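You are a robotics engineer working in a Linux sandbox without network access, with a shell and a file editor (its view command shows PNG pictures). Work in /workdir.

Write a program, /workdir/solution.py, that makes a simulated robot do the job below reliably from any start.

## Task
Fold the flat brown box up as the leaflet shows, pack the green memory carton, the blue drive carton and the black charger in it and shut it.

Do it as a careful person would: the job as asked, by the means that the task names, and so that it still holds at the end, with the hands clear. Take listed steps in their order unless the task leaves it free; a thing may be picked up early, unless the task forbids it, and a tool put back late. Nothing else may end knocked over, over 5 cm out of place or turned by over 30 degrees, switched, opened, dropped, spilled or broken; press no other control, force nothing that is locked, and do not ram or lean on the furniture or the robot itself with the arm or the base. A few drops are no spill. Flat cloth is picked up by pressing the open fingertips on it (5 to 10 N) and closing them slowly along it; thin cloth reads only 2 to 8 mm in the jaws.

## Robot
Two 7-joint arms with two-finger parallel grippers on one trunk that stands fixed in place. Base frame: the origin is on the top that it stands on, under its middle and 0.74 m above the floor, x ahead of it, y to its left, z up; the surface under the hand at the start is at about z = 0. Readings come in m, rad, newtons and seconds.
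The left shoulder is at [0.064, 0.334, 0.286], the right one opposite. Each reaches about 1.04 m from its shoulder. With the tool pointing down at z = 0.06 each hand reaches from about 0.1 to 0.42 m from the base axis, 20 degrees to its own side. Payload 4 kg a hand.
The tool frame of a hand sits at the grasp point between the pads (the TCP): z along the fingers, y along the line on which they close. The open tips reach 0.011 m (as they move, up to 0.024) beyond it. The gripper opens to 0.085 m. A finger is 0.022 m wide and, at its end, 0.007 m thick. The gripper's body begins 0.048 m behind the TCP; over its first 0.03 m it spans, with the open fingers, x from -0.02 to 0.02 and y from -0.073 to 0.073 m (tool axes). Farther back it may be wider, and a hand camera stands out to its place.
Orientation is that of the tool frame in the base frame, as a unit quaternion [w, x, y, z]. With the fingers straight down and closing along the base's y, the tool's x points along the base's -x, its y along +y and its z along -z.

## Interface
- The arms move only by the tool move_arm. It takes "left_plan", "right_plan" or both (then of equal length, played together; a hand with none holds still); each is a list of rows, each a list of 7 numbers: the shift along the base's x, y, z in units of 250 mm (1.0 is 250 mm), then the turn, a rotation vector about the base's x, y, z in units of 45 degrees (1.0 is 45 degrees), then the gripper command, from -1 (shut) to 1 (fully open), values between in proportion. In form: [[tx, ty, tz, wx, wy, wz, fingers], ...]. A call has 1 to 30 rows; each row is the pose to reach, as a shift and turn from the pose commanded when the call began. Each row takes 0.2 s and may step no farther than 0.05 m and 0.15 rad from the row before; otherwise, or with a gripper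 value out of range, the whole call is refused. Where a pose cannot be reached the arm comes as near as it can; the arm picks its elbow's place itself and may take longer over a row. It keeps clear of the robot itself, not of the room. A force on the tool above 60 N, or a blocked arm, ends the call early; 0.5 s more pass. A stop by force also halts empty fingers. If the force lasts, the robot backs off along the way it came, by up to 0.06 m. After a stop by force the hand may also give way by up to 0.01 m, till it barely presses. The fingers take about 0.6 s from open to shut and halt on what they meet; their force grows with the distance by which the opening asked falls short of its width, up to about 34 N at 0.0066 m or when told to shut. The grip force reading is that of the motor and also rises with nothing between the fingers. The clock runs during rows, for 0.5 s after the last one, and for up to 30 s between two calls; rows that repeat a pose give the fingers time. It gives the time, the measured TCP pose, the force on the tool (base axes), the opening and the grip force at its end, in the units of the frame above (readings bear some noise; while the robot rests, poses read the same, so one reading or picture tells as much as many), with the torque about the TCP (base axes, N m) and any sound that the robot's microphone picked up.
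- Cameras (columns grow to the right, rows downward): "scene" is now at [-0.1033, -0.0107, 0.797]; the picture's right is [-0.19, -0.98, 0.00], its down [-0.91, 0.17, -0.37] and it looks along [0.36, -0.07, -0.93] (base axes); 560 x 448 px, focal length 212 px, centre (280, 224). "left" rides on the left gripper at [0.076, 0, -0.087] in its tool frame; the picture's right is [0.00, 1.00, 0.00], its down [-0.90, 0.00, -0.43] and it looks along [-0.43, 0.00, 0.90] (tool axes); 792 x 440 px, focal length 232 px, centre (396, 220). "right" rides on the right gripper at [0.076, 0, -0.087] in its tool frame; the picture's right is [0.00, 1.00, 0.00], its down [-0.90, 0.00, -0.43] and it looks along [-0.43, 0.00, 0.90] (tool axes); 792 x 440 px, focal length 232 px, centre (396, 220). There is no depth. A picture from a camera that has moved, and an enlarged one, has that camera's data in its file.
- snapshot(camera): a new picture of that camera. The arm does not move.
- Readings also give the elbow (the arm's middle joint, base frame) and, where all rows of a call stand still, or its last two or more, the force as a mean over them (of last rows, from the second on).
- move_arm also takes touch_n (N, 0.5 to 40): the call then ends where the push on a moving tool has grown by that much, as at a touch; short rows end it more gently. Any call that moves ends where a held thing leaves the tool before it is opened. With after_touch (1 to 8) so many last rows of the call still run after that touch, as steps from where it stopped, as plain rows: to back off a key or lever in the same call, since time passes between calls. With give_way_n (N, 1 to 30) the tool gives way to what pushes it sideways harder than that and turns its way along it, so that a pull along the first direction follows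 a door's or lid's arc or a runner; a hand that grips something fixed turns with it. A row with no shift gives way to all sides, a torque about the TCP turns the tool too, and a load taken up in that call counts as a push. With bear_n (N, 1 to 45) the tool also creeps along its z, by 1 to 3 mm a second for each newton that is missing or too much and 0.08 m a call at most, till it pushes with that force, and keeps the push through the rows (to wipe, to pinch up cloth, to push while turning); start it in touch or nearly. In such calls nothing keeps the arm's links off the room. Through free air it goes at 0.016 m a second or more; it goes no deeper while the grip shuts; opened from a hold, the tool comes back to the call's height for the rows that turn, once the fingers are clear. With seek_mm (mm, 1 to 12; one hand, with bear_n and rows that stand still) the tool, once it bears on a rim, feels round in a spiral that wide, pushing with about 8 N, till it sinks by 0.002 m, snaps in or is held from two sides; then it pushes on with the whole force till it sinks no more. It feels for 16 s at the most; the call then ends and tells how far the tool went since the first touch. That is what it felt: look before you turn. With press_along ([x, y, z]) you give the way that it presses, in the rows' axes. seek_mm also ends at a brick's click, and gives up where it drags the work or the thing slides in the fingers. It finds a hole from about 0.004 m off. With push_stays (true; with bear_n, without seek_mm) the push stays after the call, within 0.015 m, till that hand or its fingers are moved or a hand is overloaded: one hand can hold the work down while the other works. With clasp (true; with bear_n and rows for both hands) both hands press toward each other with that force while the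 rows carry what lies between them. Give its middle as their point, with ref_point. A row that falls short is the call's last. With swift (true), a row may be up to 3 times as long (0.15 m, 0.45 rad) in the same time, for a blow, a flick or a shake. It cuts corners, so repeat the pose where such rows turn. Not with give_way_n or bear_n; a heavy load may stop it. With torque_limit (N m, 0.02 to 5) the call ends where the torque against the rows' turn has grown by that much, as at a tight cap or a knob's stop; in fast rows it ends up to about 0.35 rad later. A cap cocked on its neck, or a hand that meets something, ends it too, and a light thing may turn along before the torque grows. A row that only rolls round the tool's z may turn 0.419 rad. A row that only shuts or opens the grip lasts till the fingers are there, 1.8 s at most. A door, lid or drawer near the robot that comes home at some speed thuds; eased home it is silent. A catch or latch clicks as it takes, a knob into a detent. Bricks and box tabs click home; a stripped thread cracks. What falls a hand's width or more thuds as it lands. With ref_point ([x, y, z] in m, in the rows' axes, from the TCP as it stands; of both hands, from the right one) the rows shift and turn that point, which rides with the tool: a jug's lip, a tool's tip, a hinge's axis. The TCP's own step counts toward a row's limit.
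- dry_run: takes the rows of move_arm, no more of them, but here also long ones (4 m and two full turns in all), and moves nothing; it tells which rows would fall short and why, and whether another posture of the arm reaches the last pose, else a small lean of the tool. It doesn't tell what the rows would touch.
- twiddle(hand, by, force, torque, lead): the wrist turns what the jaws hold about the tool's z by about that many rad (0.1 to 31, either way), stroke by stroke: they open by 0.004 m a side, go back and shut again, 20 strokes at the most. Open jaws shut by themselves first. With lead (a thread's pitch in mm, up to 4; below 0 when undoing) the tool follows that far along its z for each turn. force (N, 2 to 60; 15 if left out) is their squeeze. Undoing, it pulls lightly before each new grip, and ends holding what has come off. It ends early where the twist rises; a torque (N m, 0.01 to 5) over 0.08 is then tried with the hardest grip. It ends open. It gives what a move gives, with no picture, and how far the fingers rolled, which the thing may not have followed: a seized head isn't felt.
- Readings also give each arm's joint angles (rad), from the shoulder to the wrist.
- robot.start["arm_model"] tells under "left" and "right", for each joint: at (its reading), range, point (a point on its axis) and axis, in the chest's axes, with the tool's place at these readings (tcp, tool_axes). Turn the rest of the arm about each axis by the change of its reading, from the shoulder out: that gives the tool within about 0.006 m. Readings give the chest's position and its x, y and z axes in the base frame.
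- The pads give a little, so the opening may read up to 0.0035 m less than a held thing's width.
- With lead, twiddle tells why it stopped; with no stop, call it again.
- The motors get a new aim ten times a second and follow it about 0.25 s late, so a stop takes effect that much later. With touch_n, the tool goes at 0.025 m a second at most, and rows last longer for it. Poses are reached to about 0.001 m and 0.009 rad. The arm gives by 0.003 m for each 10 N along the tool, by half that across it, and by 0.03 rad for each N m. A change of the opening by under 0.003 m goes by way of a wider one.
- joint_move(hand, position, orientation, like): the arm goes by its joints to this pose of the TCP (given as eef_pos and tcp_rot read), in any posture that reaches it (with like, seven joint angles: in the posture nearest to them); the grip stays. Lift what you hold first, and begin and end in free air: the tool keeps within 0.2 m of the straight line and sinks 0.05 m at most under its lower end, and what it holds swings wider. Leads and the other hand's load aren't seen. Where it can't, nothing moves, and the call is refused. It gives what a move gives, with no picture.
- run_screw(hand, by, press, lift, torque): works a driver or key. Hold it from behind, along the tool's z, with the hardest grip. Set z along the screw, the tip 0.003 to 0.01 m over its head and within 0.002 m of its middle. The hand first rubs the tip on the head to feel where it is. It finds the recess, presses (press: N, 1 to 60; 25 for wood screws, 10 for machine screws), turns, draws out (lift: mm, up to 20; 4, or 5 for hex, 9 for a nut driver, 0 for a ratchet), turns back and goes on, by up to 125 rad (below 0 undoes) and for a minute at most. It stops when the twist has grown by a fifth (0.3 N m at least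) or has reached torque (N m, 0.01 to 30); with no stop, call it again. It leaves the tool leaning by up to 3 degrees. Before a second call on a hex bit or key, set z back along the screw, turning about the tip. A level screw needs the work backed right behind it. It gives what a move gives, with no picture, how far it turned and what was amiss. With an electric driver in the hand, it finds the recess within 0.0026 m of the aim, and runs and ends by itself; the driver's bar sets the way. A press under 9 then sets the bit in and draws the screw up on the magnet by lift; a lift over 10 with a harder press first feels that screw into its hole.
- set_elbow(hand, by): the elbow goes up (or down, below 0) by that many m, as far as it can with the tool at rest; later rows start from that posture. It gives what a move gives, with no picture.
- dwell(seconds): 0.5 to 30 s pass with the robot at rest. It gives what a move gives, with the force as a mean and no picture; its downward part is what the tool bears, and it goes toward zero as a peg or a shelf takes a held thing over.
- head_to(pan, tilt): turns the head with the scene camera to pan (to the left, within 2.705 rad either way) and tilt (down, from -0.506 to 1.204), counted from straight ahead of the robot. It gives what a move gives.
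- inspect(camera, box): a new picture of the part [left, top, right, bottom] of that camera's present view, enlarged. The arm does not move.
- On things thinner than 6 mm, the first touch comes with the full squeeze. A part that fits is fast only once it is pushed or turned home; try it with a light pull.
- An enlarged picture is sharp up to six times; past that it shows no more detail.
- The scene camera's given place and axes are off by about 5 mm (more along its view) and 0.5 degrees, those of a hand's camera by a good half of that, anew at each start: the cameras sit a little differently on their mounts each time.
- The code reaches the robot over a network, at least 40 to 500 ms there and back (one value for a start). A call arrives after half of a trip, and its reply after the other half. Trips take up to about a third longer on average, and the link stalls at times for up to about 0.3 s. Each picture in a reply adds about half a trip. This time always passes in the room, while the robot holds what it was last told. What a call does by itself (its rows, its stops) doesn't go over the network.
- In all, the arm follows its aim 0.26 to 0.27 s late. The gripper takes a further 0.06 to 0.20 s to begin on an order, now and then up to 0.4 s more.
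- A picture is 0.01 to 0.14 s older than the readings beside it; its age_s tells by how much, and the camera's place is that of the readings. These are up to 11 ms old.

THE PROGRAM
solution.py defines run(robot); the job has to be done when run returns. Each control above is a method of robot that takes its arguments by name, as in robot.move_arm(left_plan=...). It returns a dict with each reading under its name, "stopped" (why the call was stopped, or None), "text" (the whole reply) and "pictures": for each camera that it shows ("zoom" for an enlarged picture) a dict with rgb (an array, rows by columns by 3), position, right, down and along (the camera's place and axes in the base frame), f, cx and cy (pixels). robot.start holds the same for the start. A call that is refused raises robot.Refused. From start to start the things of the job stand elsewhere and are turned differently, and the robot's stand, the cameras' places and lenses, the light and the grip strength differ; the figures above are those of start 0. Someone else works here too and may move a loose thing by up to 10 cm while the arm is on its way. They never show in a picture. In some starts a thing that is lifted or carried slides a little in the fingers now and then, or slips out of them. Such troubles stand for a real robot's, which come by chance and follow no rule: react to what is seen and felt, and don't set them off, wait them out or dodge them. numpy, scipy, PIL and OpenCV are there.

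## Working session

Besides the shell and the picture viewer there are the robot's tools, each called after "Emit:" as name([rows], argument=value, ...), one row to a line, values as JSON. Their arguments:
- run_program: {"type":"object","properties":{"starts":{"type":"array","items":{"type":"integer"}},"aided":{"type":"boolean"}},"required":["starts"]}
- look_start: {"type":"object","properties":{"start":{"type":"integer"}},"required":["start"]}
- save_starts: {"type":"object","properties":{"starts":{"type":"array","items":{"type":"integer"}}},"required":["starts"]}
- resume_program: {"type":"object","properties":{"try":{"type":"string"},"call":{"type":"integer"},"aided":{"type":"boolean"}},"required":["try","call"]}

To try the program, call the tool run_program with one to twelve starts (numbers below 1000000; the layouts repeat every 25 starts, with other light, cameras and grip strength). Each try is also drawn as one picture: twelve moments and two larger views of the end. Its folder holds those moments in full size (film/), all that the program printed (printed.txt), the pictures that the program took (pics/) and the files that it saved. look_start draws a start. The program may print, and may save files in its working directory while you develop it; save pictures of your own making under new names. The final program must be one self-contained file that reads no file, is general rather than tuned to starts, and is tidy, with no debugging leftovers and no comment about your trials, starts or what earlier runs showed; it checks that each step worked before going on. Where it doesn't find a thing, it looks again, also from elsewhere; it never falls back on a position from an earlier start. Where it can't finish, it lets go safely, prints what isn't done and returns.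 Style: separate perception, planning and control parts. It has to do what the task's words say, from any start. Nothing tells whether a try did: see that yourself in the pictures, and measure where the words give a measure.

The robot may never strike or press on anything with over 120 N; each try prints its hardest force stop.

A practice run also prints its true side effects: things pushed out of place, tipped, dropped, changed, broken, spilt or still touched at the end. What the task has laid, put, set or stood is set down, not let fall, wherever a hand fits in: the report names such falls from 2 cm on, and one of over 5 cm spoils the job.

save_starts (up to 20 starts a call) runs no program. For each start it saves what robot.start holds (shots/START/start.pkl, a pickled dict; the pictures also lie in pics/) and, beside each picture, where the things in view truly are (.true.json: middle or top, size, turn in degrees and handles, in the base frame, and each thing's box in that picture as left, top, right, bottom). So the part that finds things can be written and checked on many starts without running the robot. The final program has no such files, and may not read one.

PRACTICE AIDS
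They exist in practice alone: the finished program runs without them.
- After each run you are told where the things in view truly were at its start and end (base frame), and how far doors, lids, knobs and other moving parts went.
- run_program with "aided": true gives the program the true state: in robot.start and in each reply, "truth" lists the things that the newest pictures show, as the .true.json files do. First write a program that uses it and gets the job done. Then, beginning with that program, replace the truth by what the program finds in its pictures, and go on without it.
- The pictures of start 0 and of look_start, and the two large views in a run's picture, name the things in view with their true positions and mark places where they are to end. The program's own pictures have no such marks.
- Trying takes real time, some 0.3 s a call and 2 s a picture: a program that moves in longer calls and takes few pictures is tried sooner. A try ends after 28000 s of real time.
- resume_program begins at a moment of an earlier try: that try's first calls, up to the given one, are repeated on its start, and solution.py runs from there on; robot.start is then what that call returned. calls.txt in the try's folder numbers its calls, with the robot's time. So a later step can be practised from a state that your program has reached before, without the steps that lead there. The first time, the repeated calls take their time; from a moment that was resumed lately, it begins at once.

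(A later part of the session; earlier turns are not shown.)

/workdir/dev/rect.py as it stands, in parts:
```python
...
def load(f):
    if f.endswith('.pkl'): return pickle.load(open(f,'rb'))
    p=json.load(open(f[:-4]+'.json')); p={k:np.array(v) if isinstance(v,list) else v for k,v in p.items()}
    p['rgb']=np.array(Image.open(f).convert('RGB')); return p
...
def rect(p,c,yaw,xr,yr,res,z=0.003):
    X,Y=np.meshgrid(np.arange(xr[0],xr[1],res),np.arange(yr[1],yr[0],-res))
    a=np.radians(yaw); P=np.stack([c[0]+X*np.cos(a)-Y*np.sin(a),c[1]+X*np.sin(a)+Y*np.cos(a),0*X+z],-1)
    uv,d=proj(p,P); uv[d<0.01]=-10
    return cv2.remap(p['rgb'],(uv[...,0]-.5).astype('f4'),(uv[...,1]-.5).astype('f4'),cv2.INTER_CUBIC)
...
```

View /tmp/v.png

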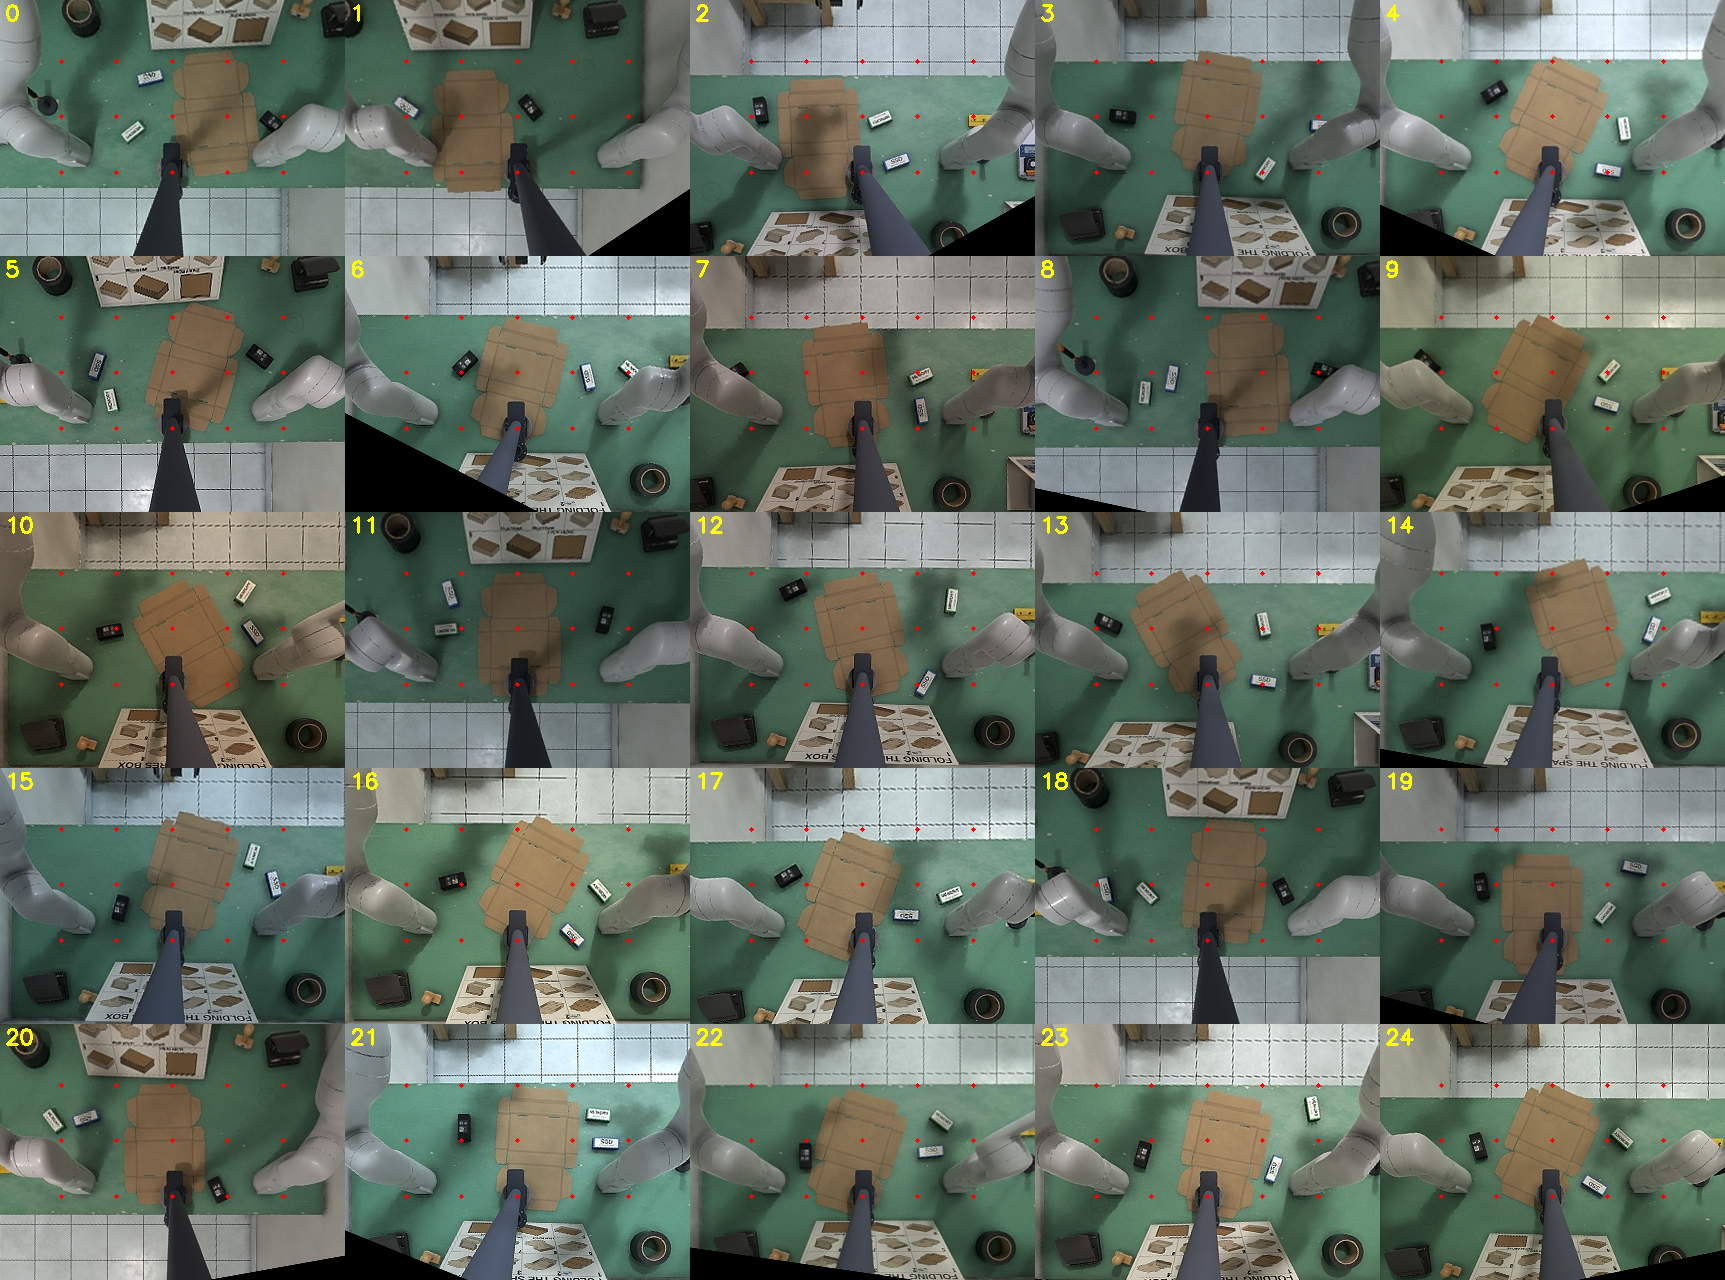

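```bash
cd /workdir; ls; cat dev/lib.py; cat solution.py; ls runs | tail -5
```

```text
dev
pics
runs
shots
solution.py
start0
import numpy as np, json, pickle
from scipy.spatial.transform import Rotation as Rot, Slerp
from PIL import Image
DOWN=Rot.from_quat([0,1,0,0])
def rz(a): return Rot.from_rotvec([0,0,np.radians(a)])
def ry(a): return Rot.from_rotvec([0,np.radians(a),0])
def rx(a): return Rot.from_rotvec([np.radians(a),0,0])
np.set_printoptions(precision=4,suppress=True,linewidth=200)
class Rob:
    def __init__(s,robot):
        s.robot=robot; s.r=robot.start
        s.g={h:s.r[h+'_finger_gap']/0.0852*2-1 for h in('left','right')}
        s.g={h:(1 if v>0.97 else -1 if v<-0.9 else v) for h,v in s.g.items()}
        s.cmd={h:s.pose(h) for h in s.g}
    def pose(s,h):
        q=s.r[h+'_tcp_rot']; return np.array(s.r[h+'_eef_pos']),Rot.from_quat(q[1:]+q[:1])
    def F(s,h): return np.array(s.r[h+'_ft_force'])
    def sync(s,h): s.cmd[h]=s.pose(h)
    def rows(s,h,path):
        p0,R0=s.cmd[h]
        return [[float(x) for x in list((p-p0)/0.25)+list((R*R0.inv()).as_rotvec()/(np.pi/4))+[g]] for p,R,g in path]
    def play(s,paths,**kw):
        n=max(len(p) for p in paths.values())
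        paths={h:list(p)+[p[-1]]*(n-len(p)) for h,p in paths.items()}
        for i in range(0,n,30):
            part={h:p[i:i+30] for h,p in paths.items()}
            s.r=s.robot.move_arm(**{h+'_plan':s.rows(h,p) for h,p in part.items()},**kw)
            for h,p in part.items():
                s.cmd[h]=p[-1][:2]; s.g[h]=p[-1][2]
            for h in part:
                p,R=s.pose(h)
                if not s.r['stopped'] and 'bear_n' not in kw and (np.linalg.norm(p-s.cmd[h][0])>0.012 or (R*s.cmd[h][1].inv()).magnitude()>0.08):
                    s.show(h,'SHORT'); print(s.q(h),s.r['text'].split('time_s')[0],s.r['text'].split('head pan')[1]); raise SystemExit
            if s.r['stopped'] or 'bear_n' in kw:
                for h in part: s.sync(h)
            if s.r['stopped']:
                print('STOP',s.r['stopped'][8:75]); break
        return s.r
    def line(s,h,wps,step=0.045,turn=0.14):
        p0,R0=s.cmd[h]; g0=s.g[h]; out=[]
        for w in wps:
            p=np.array(w[0],float) if w[0] is not None else p0
            R=w[1] if len(w)>1 and w[1] is not None else R0
            g=w[2] if len(w)>2 and w[2] is not None else g0
            rv=(R*R0.inv()).as_rotvec()
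            n=int(max(np.linalg.norm(p-p0)/step,np.linalg.norm(rv)/turn))+1
            out+=[(p0+(p-p0)*k/n,Rot.from_rotvec(rv*k/n)*R0,g) for k in range(1,n+1)]
            p0,R0,g0=p,R,g
        return out
    def go(s,h,p,R=None,g=None,step=0.045,turn=0.14,**kw):
        return s.play({h:s.line(h,[(p,R,g)],step,turn)},**kw)
    def via(s,h,wps,step=0.045,turn=0.14,**kw):
        return s.play({h:s.line(h,wps,step,turn)},**kw)
    def snap(s,c,name=None):
        r=s.robot.snapshot(camera=c); p=r['pictures'][c]
        if 'truth' in r: s.r['truth']=r['truth']
        if name:
            Image.fromarray(p['rgb']).save(name+'.png'); pickle.dump(p,open(name+'.pkl','wb'))
        return p
    def truth(s): return {t['name'].replace('flat brown box ',''):t for t in s.r.get('truth',[])}
    def angles(s): return ' '.join('%s=%g'%(''.join(w[0] for w in n.split()) if ' ' in n else n,t['now']) for n,t in sorted(s.truth().items()) if 'now' in t and 'punch' not in n)
    def show(s,h,tag=''):
        p,R=s.pose(h); print(tag,h,p,'err',np.round((p-s.cmd[h][0])*1000,1),np.round(np.degrees((R*s.cmd[h][1].inv()).as_rotvec()),1),'F',s.F(h),'gap',s.r[h+'_finger_gap'],s.r[h+'_finger_force'])
def tip(g): return 0.011+np.sqrt(0.0575**2-(0.037-(0.0852-g)/2)**2)-0.044
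def gc(g): return float(np.clip(g/0.0852*2-1,-1,1))
Z=np.array([0,0,1.])
def frame(z,y):
    z=np.array(z,float); z/=np.linalg.norm(z); y=np.array(y,float); y-=z*(y@z); y/=np.linalg.norm(y)
    return Rot.from_matrix(np.column_stack([np.cross(y,z),y,z]))
class Box:
    def __init__(s,T):
        t=T['flat brown box']; s.c=np.array(t['centre'][:2]+[0.]); s.yaw=t['yaw']; s.R=rz(s.yaw)
    def P(s,x,y,z): return s.c+s.R.apply([x/1000,y/1000,z/1000])
    def V(s,x,y,z=0): return s.R.apply([x,y,z])
    def inv(s,p): return np.round(s.R.inv().apply(np.array(p)-s.c)*1000,1)
SH={'left':np.array([0.06,0.33,0.286]),'right':np.array([0.06,-0.33,0.286])}
def wrap(a): return (a+np.pi)%(2*np.pi)-np.pi
def split(R):
    """R = tilt * Rz(psi) * FWD ; FWD: camera along +x"""
    z=R.apply([0,0,1]); ax=np.cross(-Z,z); n=np.linalg.norm(ax)
    tilt=ax/n*np.arctan2(n,-z[2]) if n>1e-9 else np.zeros(3)
    x=(Rot.from_rotvec(-tilt)*R).apply([1,0,0]); return np.arctan2(x[1],x[0]),tilt
FWD=Rot.from_quat([1,0,0,0])
def join(psi,tilt): return Rot.from_rotvec(tilt)*Rot.from_rotvec([0,0,psi])*FWD
def radial(h,p,R):
    w=p-0.31*R.apply([0,0,1])-SH[h]; return np.arctan2(w[1],w[0])
def travel_path(s,h,wps,step=0.045,turn=0.13):
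    p0,R0=s.cmd[h]; g0=s.g[h]; a0,t0=split(R0)
    ref=radial(h,p0,R0)+(1 if h=='right' else -1)*s.r[h+'_joint angles'][6]; a0=ref+wrap(a0-ref); out=[]
    for w in wps:
        p=np.array(w[0],float); R=w[1] if len(w)>1 and w[1] is not None else R0; g=w[2] if len(w)>2 and w[2] is not None else g0
        a,t=split(R); rho=radial(h,p,R); a=rho+wrap(a-rho)
        n=int(max(np.linalg.norm(p-p0)/step,np.hypot(a-a0,np.linalg.norm(t-t0))/turn*1.05))+1
        out+=[(p0+(p-p0)*k/n,join(a0+(a-a0)*k/n,t0+(t-t0)*k/n),g) for k in range(1,n+1)]
        p0,R0,g0,a0,t0=p,R,g,a,t
    return out
def travel(s,**kw): return s.play({h:travel_path(s,h,w) for h,w in kw.items()})
Rob.travel=travel
def joints(s,h): return np.round(s.r[h+'_joint angles'],2)
Rob.q=joints
import sys; sys.path.insert(0,'/workdir/dev')
from lib import *
def run(robot):
    b=Rob(robot)
    b.travel(left=[([0.40,0.2,0.25],FWD)],right=[([0.4,-0.15,0.2],FWD,-1)])
    b.travel(left=[([0.40,0.10,0.22],join(0,np.array([-1.2,0,0]))),([0.40,0.10,0.22],frame([0,-1,-0.1],[-1,0,0]))]); b.show('left'); print(b.q('left'))
    b.travel(right=[([0.4,-0.10,0.10],FWD)])
    b.snap('left','a'); print(b.pose('right'))
    b.travel(right=[([0.4,-0.10,0.10],rz(-90)*FWD)]); b.snap('left','b')
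    b.travel(right=[([0.4,-0.25,0.2],FWD)])
    b.travel(left=[([0.25,0.10,0.15],frame([-0.6,-0.7,-0.3],[-1,1,0]))]); b.snap('left','c')
    b.travel(left=[([0.25,0.0,0.2],frame([-0.7,-0.0,-0.7],[0,1,0]))]); b.snap('left','d')
014_start7
015_start7
016_start7
017_start7
018_start7
```

```bash
cd /workdir; cat dev/rect.py dev/mont.py; ls dev; ls start0 start0/pics; cat shots/0/pics/000_scene.true.json | head -100
```

```text
import numpy as np, cv2, json, pickle, sys
from PIL import Image
def load(f):
    if f.endswith('.pkl'): return pickle.load(open(f,'rb'))
    p=json.load(open(f[:-4]+'.json')); p={k:np.array(v) if isinstance(v,list) else v for k,v in p.items()}
    p['rgb']=np.array(Image.open(f).convert('RGB')); return p
def proj(p,P):
    d=P-p['position']; z=d@p['along']
    return np.stack([p['cx']+p['f']*(d@p['right'])/z,p['cy']+p['f']*(d@p['down'])/z],-1),z
def rect(p,c,yaw,xr,yr,res,z=0.003):
    X,Y=np.meshgrid(np.arange(xr[0],xr[1],res),np.arange(yr[1],yr[0],-res))
    a=np.radians(yaw); P=np.stack([c[0]+X*np.cos(a)-Y*np.sin(a),c[1]+X*np.sin(a)+Y*np.cos(a),0*X+z],-1)
    uv,d=proj(p,P); uv[d<0.01]=-10
    return cv2.remap(p['rgb'],(uv[...,0]-.5).astype('f4'),(uv[...,1]-.5).astype('f4'),cv2.INTER_CUBIC)
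def grid(im,xr,yr,res,st=0.02):
    im=im.copy()
    for x in np.arange(np.ceil(xr[0]/st)*st,xr[1],st):
        u=int(round((x-xr[0])/res)); cv2.putText(im,'%d'%round(x*1000),(u-12,12),0,0.35,(255,255,0),1)
        for y in np.arange(np.ceil(yr[0]/st)*st,yr[1],st):
            v=int(round((yr[1]-y)/res)); cv2.circle(im,(u,v),1,(255,0,0),-1); cv2.putText(im,'%d'%round(y*1000),(0,v+4),0,0.35,(255,255,0),1)
    return im
import sys
from PIL import Image
fs=sys.argv[3:]; nc=int(sys.argv[1]); sc=float(sys.argv[2])
ims=[Image.open(f).convert('RGB') for f in fs]
w=max(i.width for i in ims); h=max(i.height for i in ims)
W=Image.new('RGB',(w*nc,h*((len(ims)+nc-1)//nc)))
for i,im in enumerate(ims): W.paste(im,(w*(i%nc),h*(i//nc)))
W.resize((int(W.width*sc),int(W.height*sc)),Image.LANCZOS).save('/tmp/v.png')
__pycache__
lib.py
mont.py
rect.py
start0:
pics

start0/pics:
000_left.json
000_left.png
000_right.json
000_right.png
000_scene.json
000_scene.png
{"time_s": 0.0, "things": [{"name": "flat brown box", "centre": [0.151, -0.158, 0.002], "size": [0.203, 0.133, 0.003], "yaw": -84.0, "tilt": 0, "foot_top_z": [0.0, 0.003], "box": [274, 210, 334, 254]}, {"name": "green memory carton", "centre": [0.135, 0.138, 0.009], "size": [0.04, 0.084, 0.018], "yaw": 39.0, "tilt": 0, "foot_top_z": [0.0, 0.018], "box": [217, 236, 241, 260]}, {"name": "flat brown box inside", "top": [0.153, -0.158, 0.003], "size": [0.176, 0.096], "yaw": -84.0}, {"name": "blue drive carton", "centre": [0.324, 0.077, 0.009], "size": [0.036, 0.092, 0.018], "yaw": -166.0, "tilt": 0, "foot_top_z": [0.0, 0.018], "box": [227, 193, 251, 210]}, {"name": "black charger", "centre": [0.165, -0.354, 0.012], "size": [0.042, 0.09, 0.024], "yaw": -40.0, "tilt": 0, "foot_top_z": [0.0, 0.024], "box": [339, 209, 360, 226]}, {"name": "hole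 punch lever", "centre": [0.52, -0.592, 0.058], "handles": [[0.493, -0.595, 0.072]], "moves": "turns", "axis": [0.14, -0.99, 0.0], "pivot": [0.558, -0.586, 0.034], "now": -0.0, "shut_open": [0.0, 16.0], "box": [365, 127, 397, 141]}, {"name": "leaflet", "centre": [0.533, -0.134, 0.133], "size": [0.42, 0.193, 0.265], "yaw": -87.0, "tilt": 0, "foot_top_z": [0.0, 0.265], "box": [217, 83, 333, 181]}, {"name": "hole punch", "centre": [0.53, -0.59, 0.019], "size": [0.115, 0.105, 0.038], "yaw": -82.0, "tilt": 0, "foot_top_z": [0.0, 0.038], "box": [360, 126, 391, 152]}, {"name": "rubber stamp", "centre": [0.56, -0.45, 0.039], "size": [0.062, 0.032, 0.078], "yaw": -110.0, "tilt": 0, "foot_top_z": [0.0, 0.078], "handles": [[0.56, -0.45, 0.061]], "box": [338, 127, 352, 143]}, {"name": "flat brown box lid flap", "centre": [0.402, -0.131, 0.002], "handles": [[0.413, -0.13, 0.002]], "moves": "turns", "axis": [0.11, -0.99, 0.0], "pivot": [0.384, -0.133, 0.002], "now": 0.0, "shut_open": [90.0, 0.0], "box": [265, 171, 306, 187]}, {"name": "flat brown box lid", "centre": [0.323, -0.139, 0.002], "moves": "turns", "axis": [0.11, -0.99, 0.0], "pivot": [0.262, -0.146, 0.002], "now": -0.0, "shut_open": [90.0, 0.0], "box": [264, 177, 317, 213]}, {"name": "flat brown box left lid wing", "centre": [0.314, -0.026, 0.002], "handles": [[0.323, -0.013, 0.002]], "moves": "turns", "axis": [0.99, 0.11, 0.0], "pivot": [0.313, -0.043, 0.002], "now": 0.0, "shut_open": [90.0, 0.0], "box": [257, 189, 272, 212]}, {"name": "flat brown box right lid wing", "centre": [0.338, -0.252, 0.002], "handles": [[0.35, -0.263, 0.002]], "moves": "turns", "axis": [-0.99, -0.11, 0.0], "pivot": [0.334, -0.236, 0.002], "now": 0.0, "shut_open": [90.0, 0.0], "box": [308, 178, 321, 199]}, {"name": "flat brown box back wall", "centre":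 [0.24, -0.148, 0.002], "moves": "turns", "axis": [0.11, -0.99, 0.0], "pivot": [0.217, -0.151, 0.002], "now": -0.0, "shut_open": [90.0, 0.0], "box": [271, 200, 322, 223]}, {"name": "flat brown box left back ear", "centre": [0.226, -0.025, 0.002], "handles": [[0.246, -0.032, 0.002]], "moves": "turns", "axis": [0.11, -0.99, 0.0], "pivot": [0.2, -0.027, 0.002], "now": 0.0, "shut_open": [90.0, 0.0], "box": [262, 213, 274, 227]}, {"name": "flat brown box right back ear", "centre": [0.253, -0.272, 0.002], "handles": [[0.271, -0.265, 0.002]], "moves": "turns", "axis": [0.11, -0.99, 0.0], "pivot": [0.227, -0.275, 0.002], "now": 0.0, "shut_open": [90.0, 0.0], "box": [318, 198, 332, 210]}]}
```

```bash
cd /workdir; ls pics runs/015_start7 runs/015_start7/* | head -80; cat shots/0/pics/000_left.true.json | head -c 600; for s in 0 1 2 3 4 5 6 7 8; do echo shots/$s/pics/000_scene.png; done | xargs python dev/mont.py 3 0.9
```

```text
runs/015_start7/a.pkl
runs/015_start7/a.png
runs/015_start7/calls.txt
runs/015_start7/film.png
runs/015_start7/printed.txt
runs/015_start7/solution.py

pics:

runs/015_start7:
a.pkl
a.png
calls.txt
film
film.png
pics
printed.txt
solution.py

runs/015_start7/film:
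00_0s.png
01_6s.png
02_6s.png
03_13s.png
04_18s.png
05_24s.png
06_24s.png
07_31s.png
08_37s.png
09_43s.png
10_43s.png
11_44s.png

runs/015_start7/pics:
000_left.json
000_left.png
000_right.json
000_right.png
000_scene.json
000_scene.png
011_right.json
011_right.png
{"time_s": 0.0, "things": [{"name": "flat brown box", "centre": [0.151, -0.158, 0.002], "size": [0.203, 0.133, 0.003], "yaw": -84.0, "tilt": 0, "foot_top_z": [0.0, 0.003]}, {"name": "green memory carton", "centre": [0.135, 0.138, 0.009], "size": [0.04, 0.084, 0.018], "yaw": 39.0, "tilt": 0, "foot_top_z": [0.0, 0.018]}, {"name": "flat brown box inside", "top": [0.153, -0.158, 0.003], "size": [0.176, 0.096], "yaw": -84.0}, {"name": "blue drive carton", "centre": [0.324, 0.077, 0.009], "size": [0.036, 0.092, 0.018], "yaw": -166.0, "tilt": 0, "foot_top_z": [0.0, 0.018], "box": [462, 43, 529, 90]},
```

View /tmp/v.png

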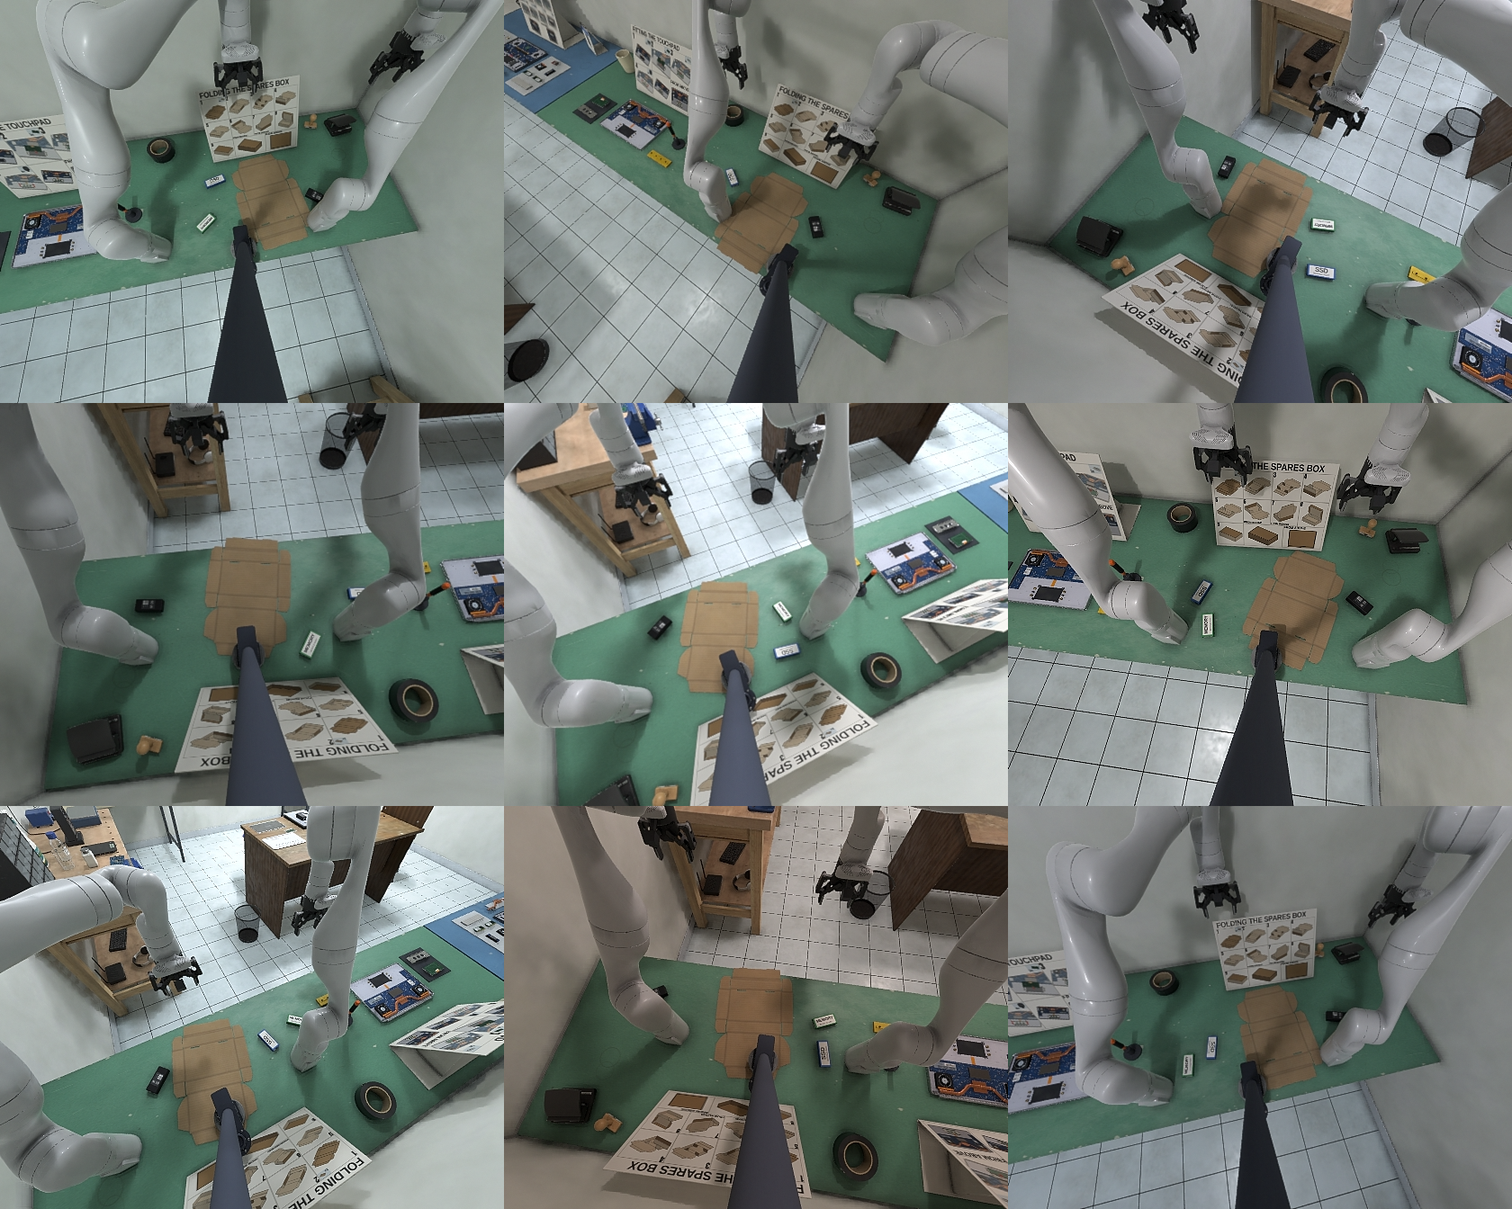

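```bash
cd /workdir; ls runs; for r in runs/00[1-4]*; do echo $r; ls $r $r/pics; done | head -100; cat runs/015_start7/solution.py
```

```text
002_start1
004_start0
005_start0
006_start19
007_start3
008_start3
009_start3
010_start7
011_start7
012_start7
013_start7
014_start7
015_start7
016_start7
017_start7
018_start7
runs/002_start1
runs/002_start1:
pics

runs/002_start1/pics:
000_left.json
000_left.png
000_right.json
000_right.png
000_scene.json
000_scene.png
runs/004_start0
runs/004_start0:
calls.txt
film
film.png
pics
printed.txt
solution.py

runs/004_start0/pics:
000_left.json
000_left.png
000_right.json
000_right.png
000_scene.json
000_scene.png
003_left.json
003_left.png
004_zoom.json
004_zoom.png
005_zoom.json
005_zoom.png
006_zoom.json
006_zoom.png
007_zoom.json
007_zoom.png
import sys; sys.path.insert(0,'/workdir/dev')
from lib import *
def run(robot):
    b=Rob(robot); B=Box(b.truth()); h='right'
    out=B.V(-1,0)
    def L(x,y,z): return B.P(x,y,z)+Z*tip(0)
    b.travel(left=[([0.35,0.2,0.2],FWD)],right=[([0.35,-0.2,0.2],FWD)])
    RL=frame(-Z,out)
    b.go('left',L(80,0,80),RL,-1); b.go('left',L(80,0,8),RL,-1)
    b.go('left',L(80,0,-3),touch_n=3)
    b.go('left',None,bear_n=35,push_stays=True)
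    first=True
    for name,tilt,pre in (('pad',4,6),('pad',12,6),('narrow',0,9)):
        T=Rot.from_rotvec(np.cross(Z,out)*np.radians(tilt))
        if name=='pad':
            R=T*RL; g=0.06; off=np.array([0,g/2,tip(g)]); z0=6.5*np.sin(np.radians(tilt))
        else:
            R=T*Rot.from_rotvec(Z*-np.pi/2)*RL; g=0; off=np.array([-0.011,0,tip(0)]); z0=0
        def Pp(x,z): return B.P(x,0,z)-R.apply(off)
        def arc(ph,r): return Pp(-101.5-r*np.cos(np.radians(ph)),z0-0.5+r*np.sin(np.radians(ph)))
        def rep(t): p,Rm=b.pose(h); print(t,B.inv(p+Rm.apply(off))[[0,2]],B.R.inv().apply(b.F(h)).round(1)[[0,2]],b.truth()['left side']['now'],end='; ')
        b.travel(right=[(Pp(-154,60),R,gc(g))]); b.go(h,Pp(-154,6)); b.go(h,Pp(-154,z0-0.7))
        if first: b.snap(h,'a'); first=False
        print('\n',name,tilt);rep('down')
        b.go(h,Pp(-146.5+pre,z0-0.5),step=0.004); rep('push')
        for a in (4,8,11,14,17,20,25,30,40,50):
            b.go(h,arc(a,45-pre)); rep(a)
            if a>8 and b.truth()['left side']['now']<2: break
        b.go(h,arc(a,62)); rep('rel')
```

View /workdir/runs/015_start7/film.png

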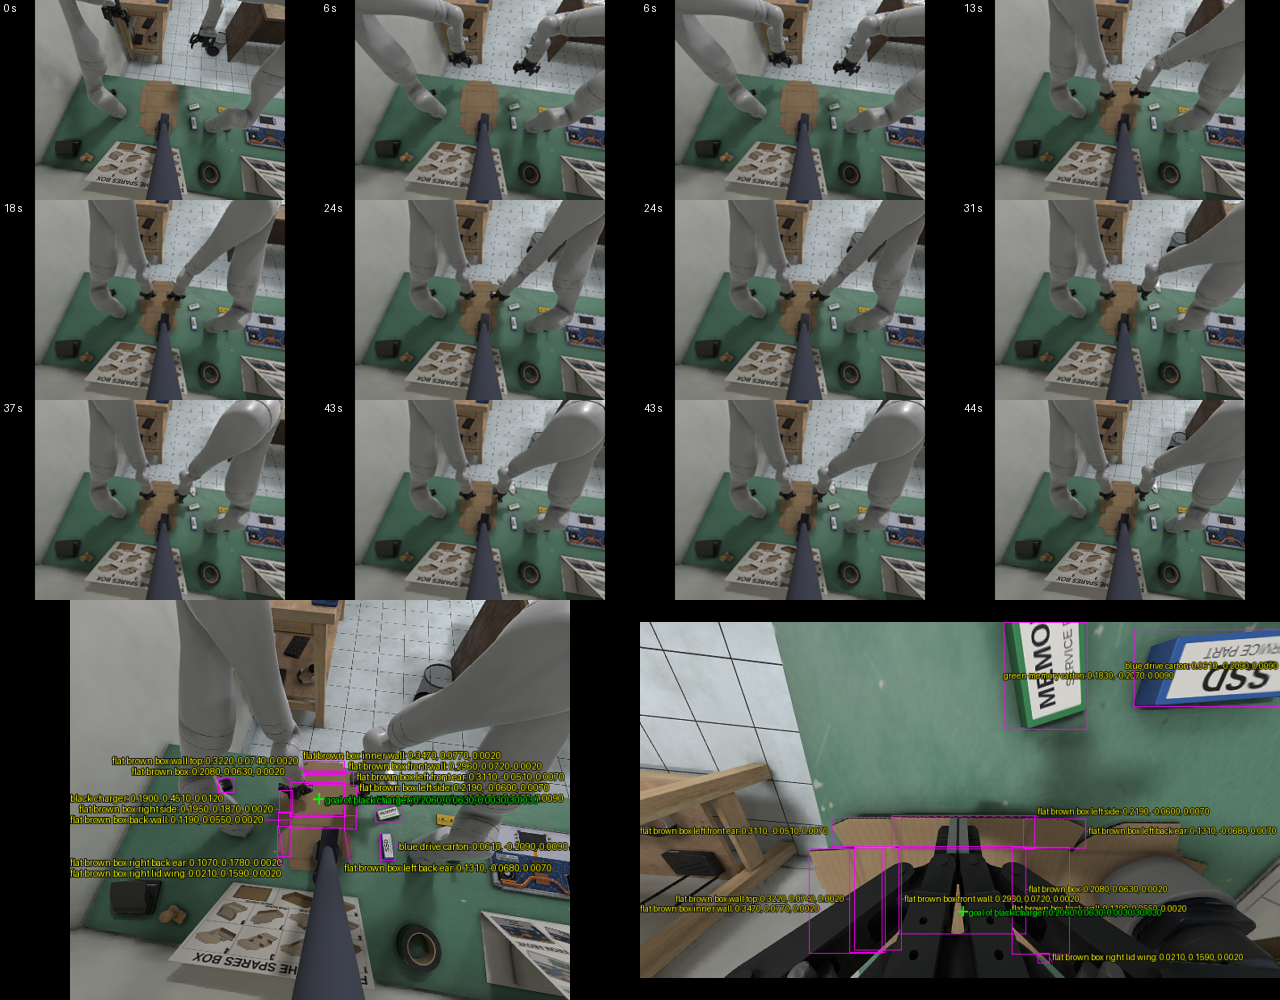

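```bash
cd /workdir; python dev/mont.py 2 1.0 runs/004_start0/pics/00[4-7]_zoom.png; python -c "
from PIL import Image; print(Image.open('/tmp/v.png').size)"
```

```text
(1584, 880)
```

View /tmp/v.png

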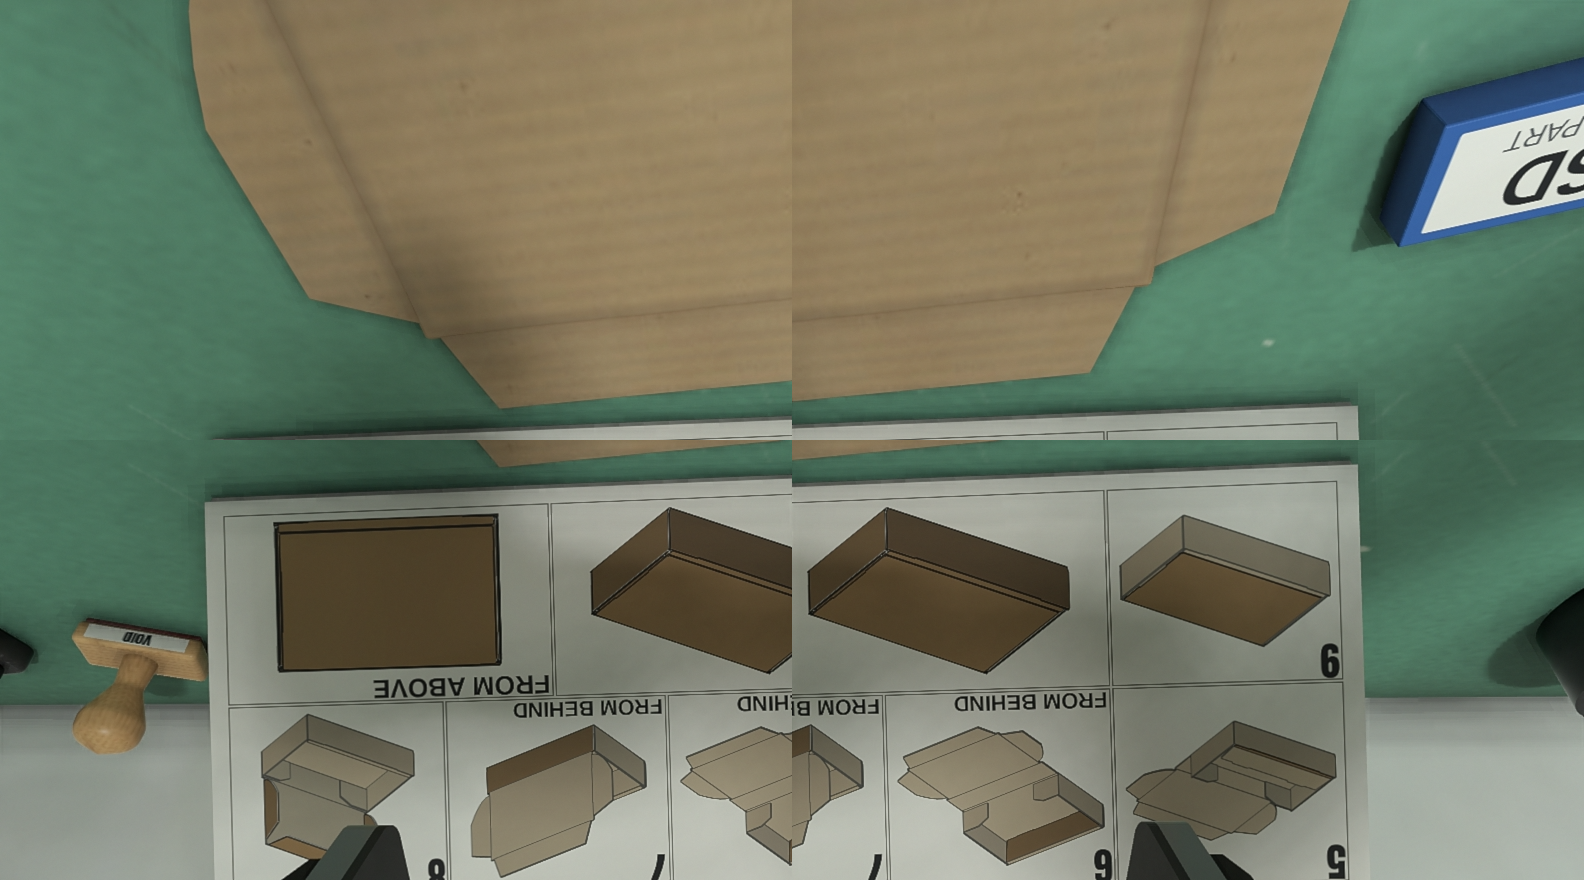

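```bash
cd /workdir; cat > dev/maps.py <<'E'
import sys,json,glob,numpy as np,cv2
sys.path.insert(0,'dev'); from rect import *
ims=[]
for s in range(25):
    p=load(f'shots/{s}/pics/000_scene.png')
    res=0.004
    # view: up = +x, left = +y
    im=rect(p,(0,0),-90,(-0.62,0.62),(-0.2,0.62),res,0.0).copy()
    def px(x,y): return (int((0.62-y)/res),int((0.62-x)/res))
    T={}
    for f in glob.glob(f'shots/{s}/pics/*.true.json'):
        for t in json.load(open(f))['things']: T[t['name']]=t
    for n,t in T.items():
        if 'size' in t and 'centre' in t:
            c=np.array(t['centre'][:2]); a=np.radians(t['yaw']); u=np.array([np.cos(a),np.sin(a)]); v=np.array([-u[1],u[0]])
            q=[px(*(c+u*i*t['size'][0]/2+v*j*t['size'][1]/2)) for i,j in((1,1),(1,-1),(-1,-1),(-1,1))]
            cv2.polylines(im,[np.array(q)],True,(255,255,0),1)
    for x in (0,0.1,0.2,0.3,0.4):
        for y in np.arange(-0.4,0.41,0.1): cv2.circle(im,px(x,y),1,(255,0,0),-1)
    for y in (-0.33,0.33): cv2.circle(im,px(0.06,y),int(0.046/res),(255,0,255),1)
    cv2.circle(im,px(0,0),int(0.05/res),(255,0,255),1)
    cv2.putText(im,str(s),(3,16),0,0.6,(255,0,0),2)
    ims.append(im)
W=np.vstack([np.hstack(ims[i*5:i*5+5]) for i in range(5)])
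Image.fromarray(W).save('/tmp/v.png'); print(W.shape)
E
python dev/maps.py
```

```text
(1025, 1550, 3)
```

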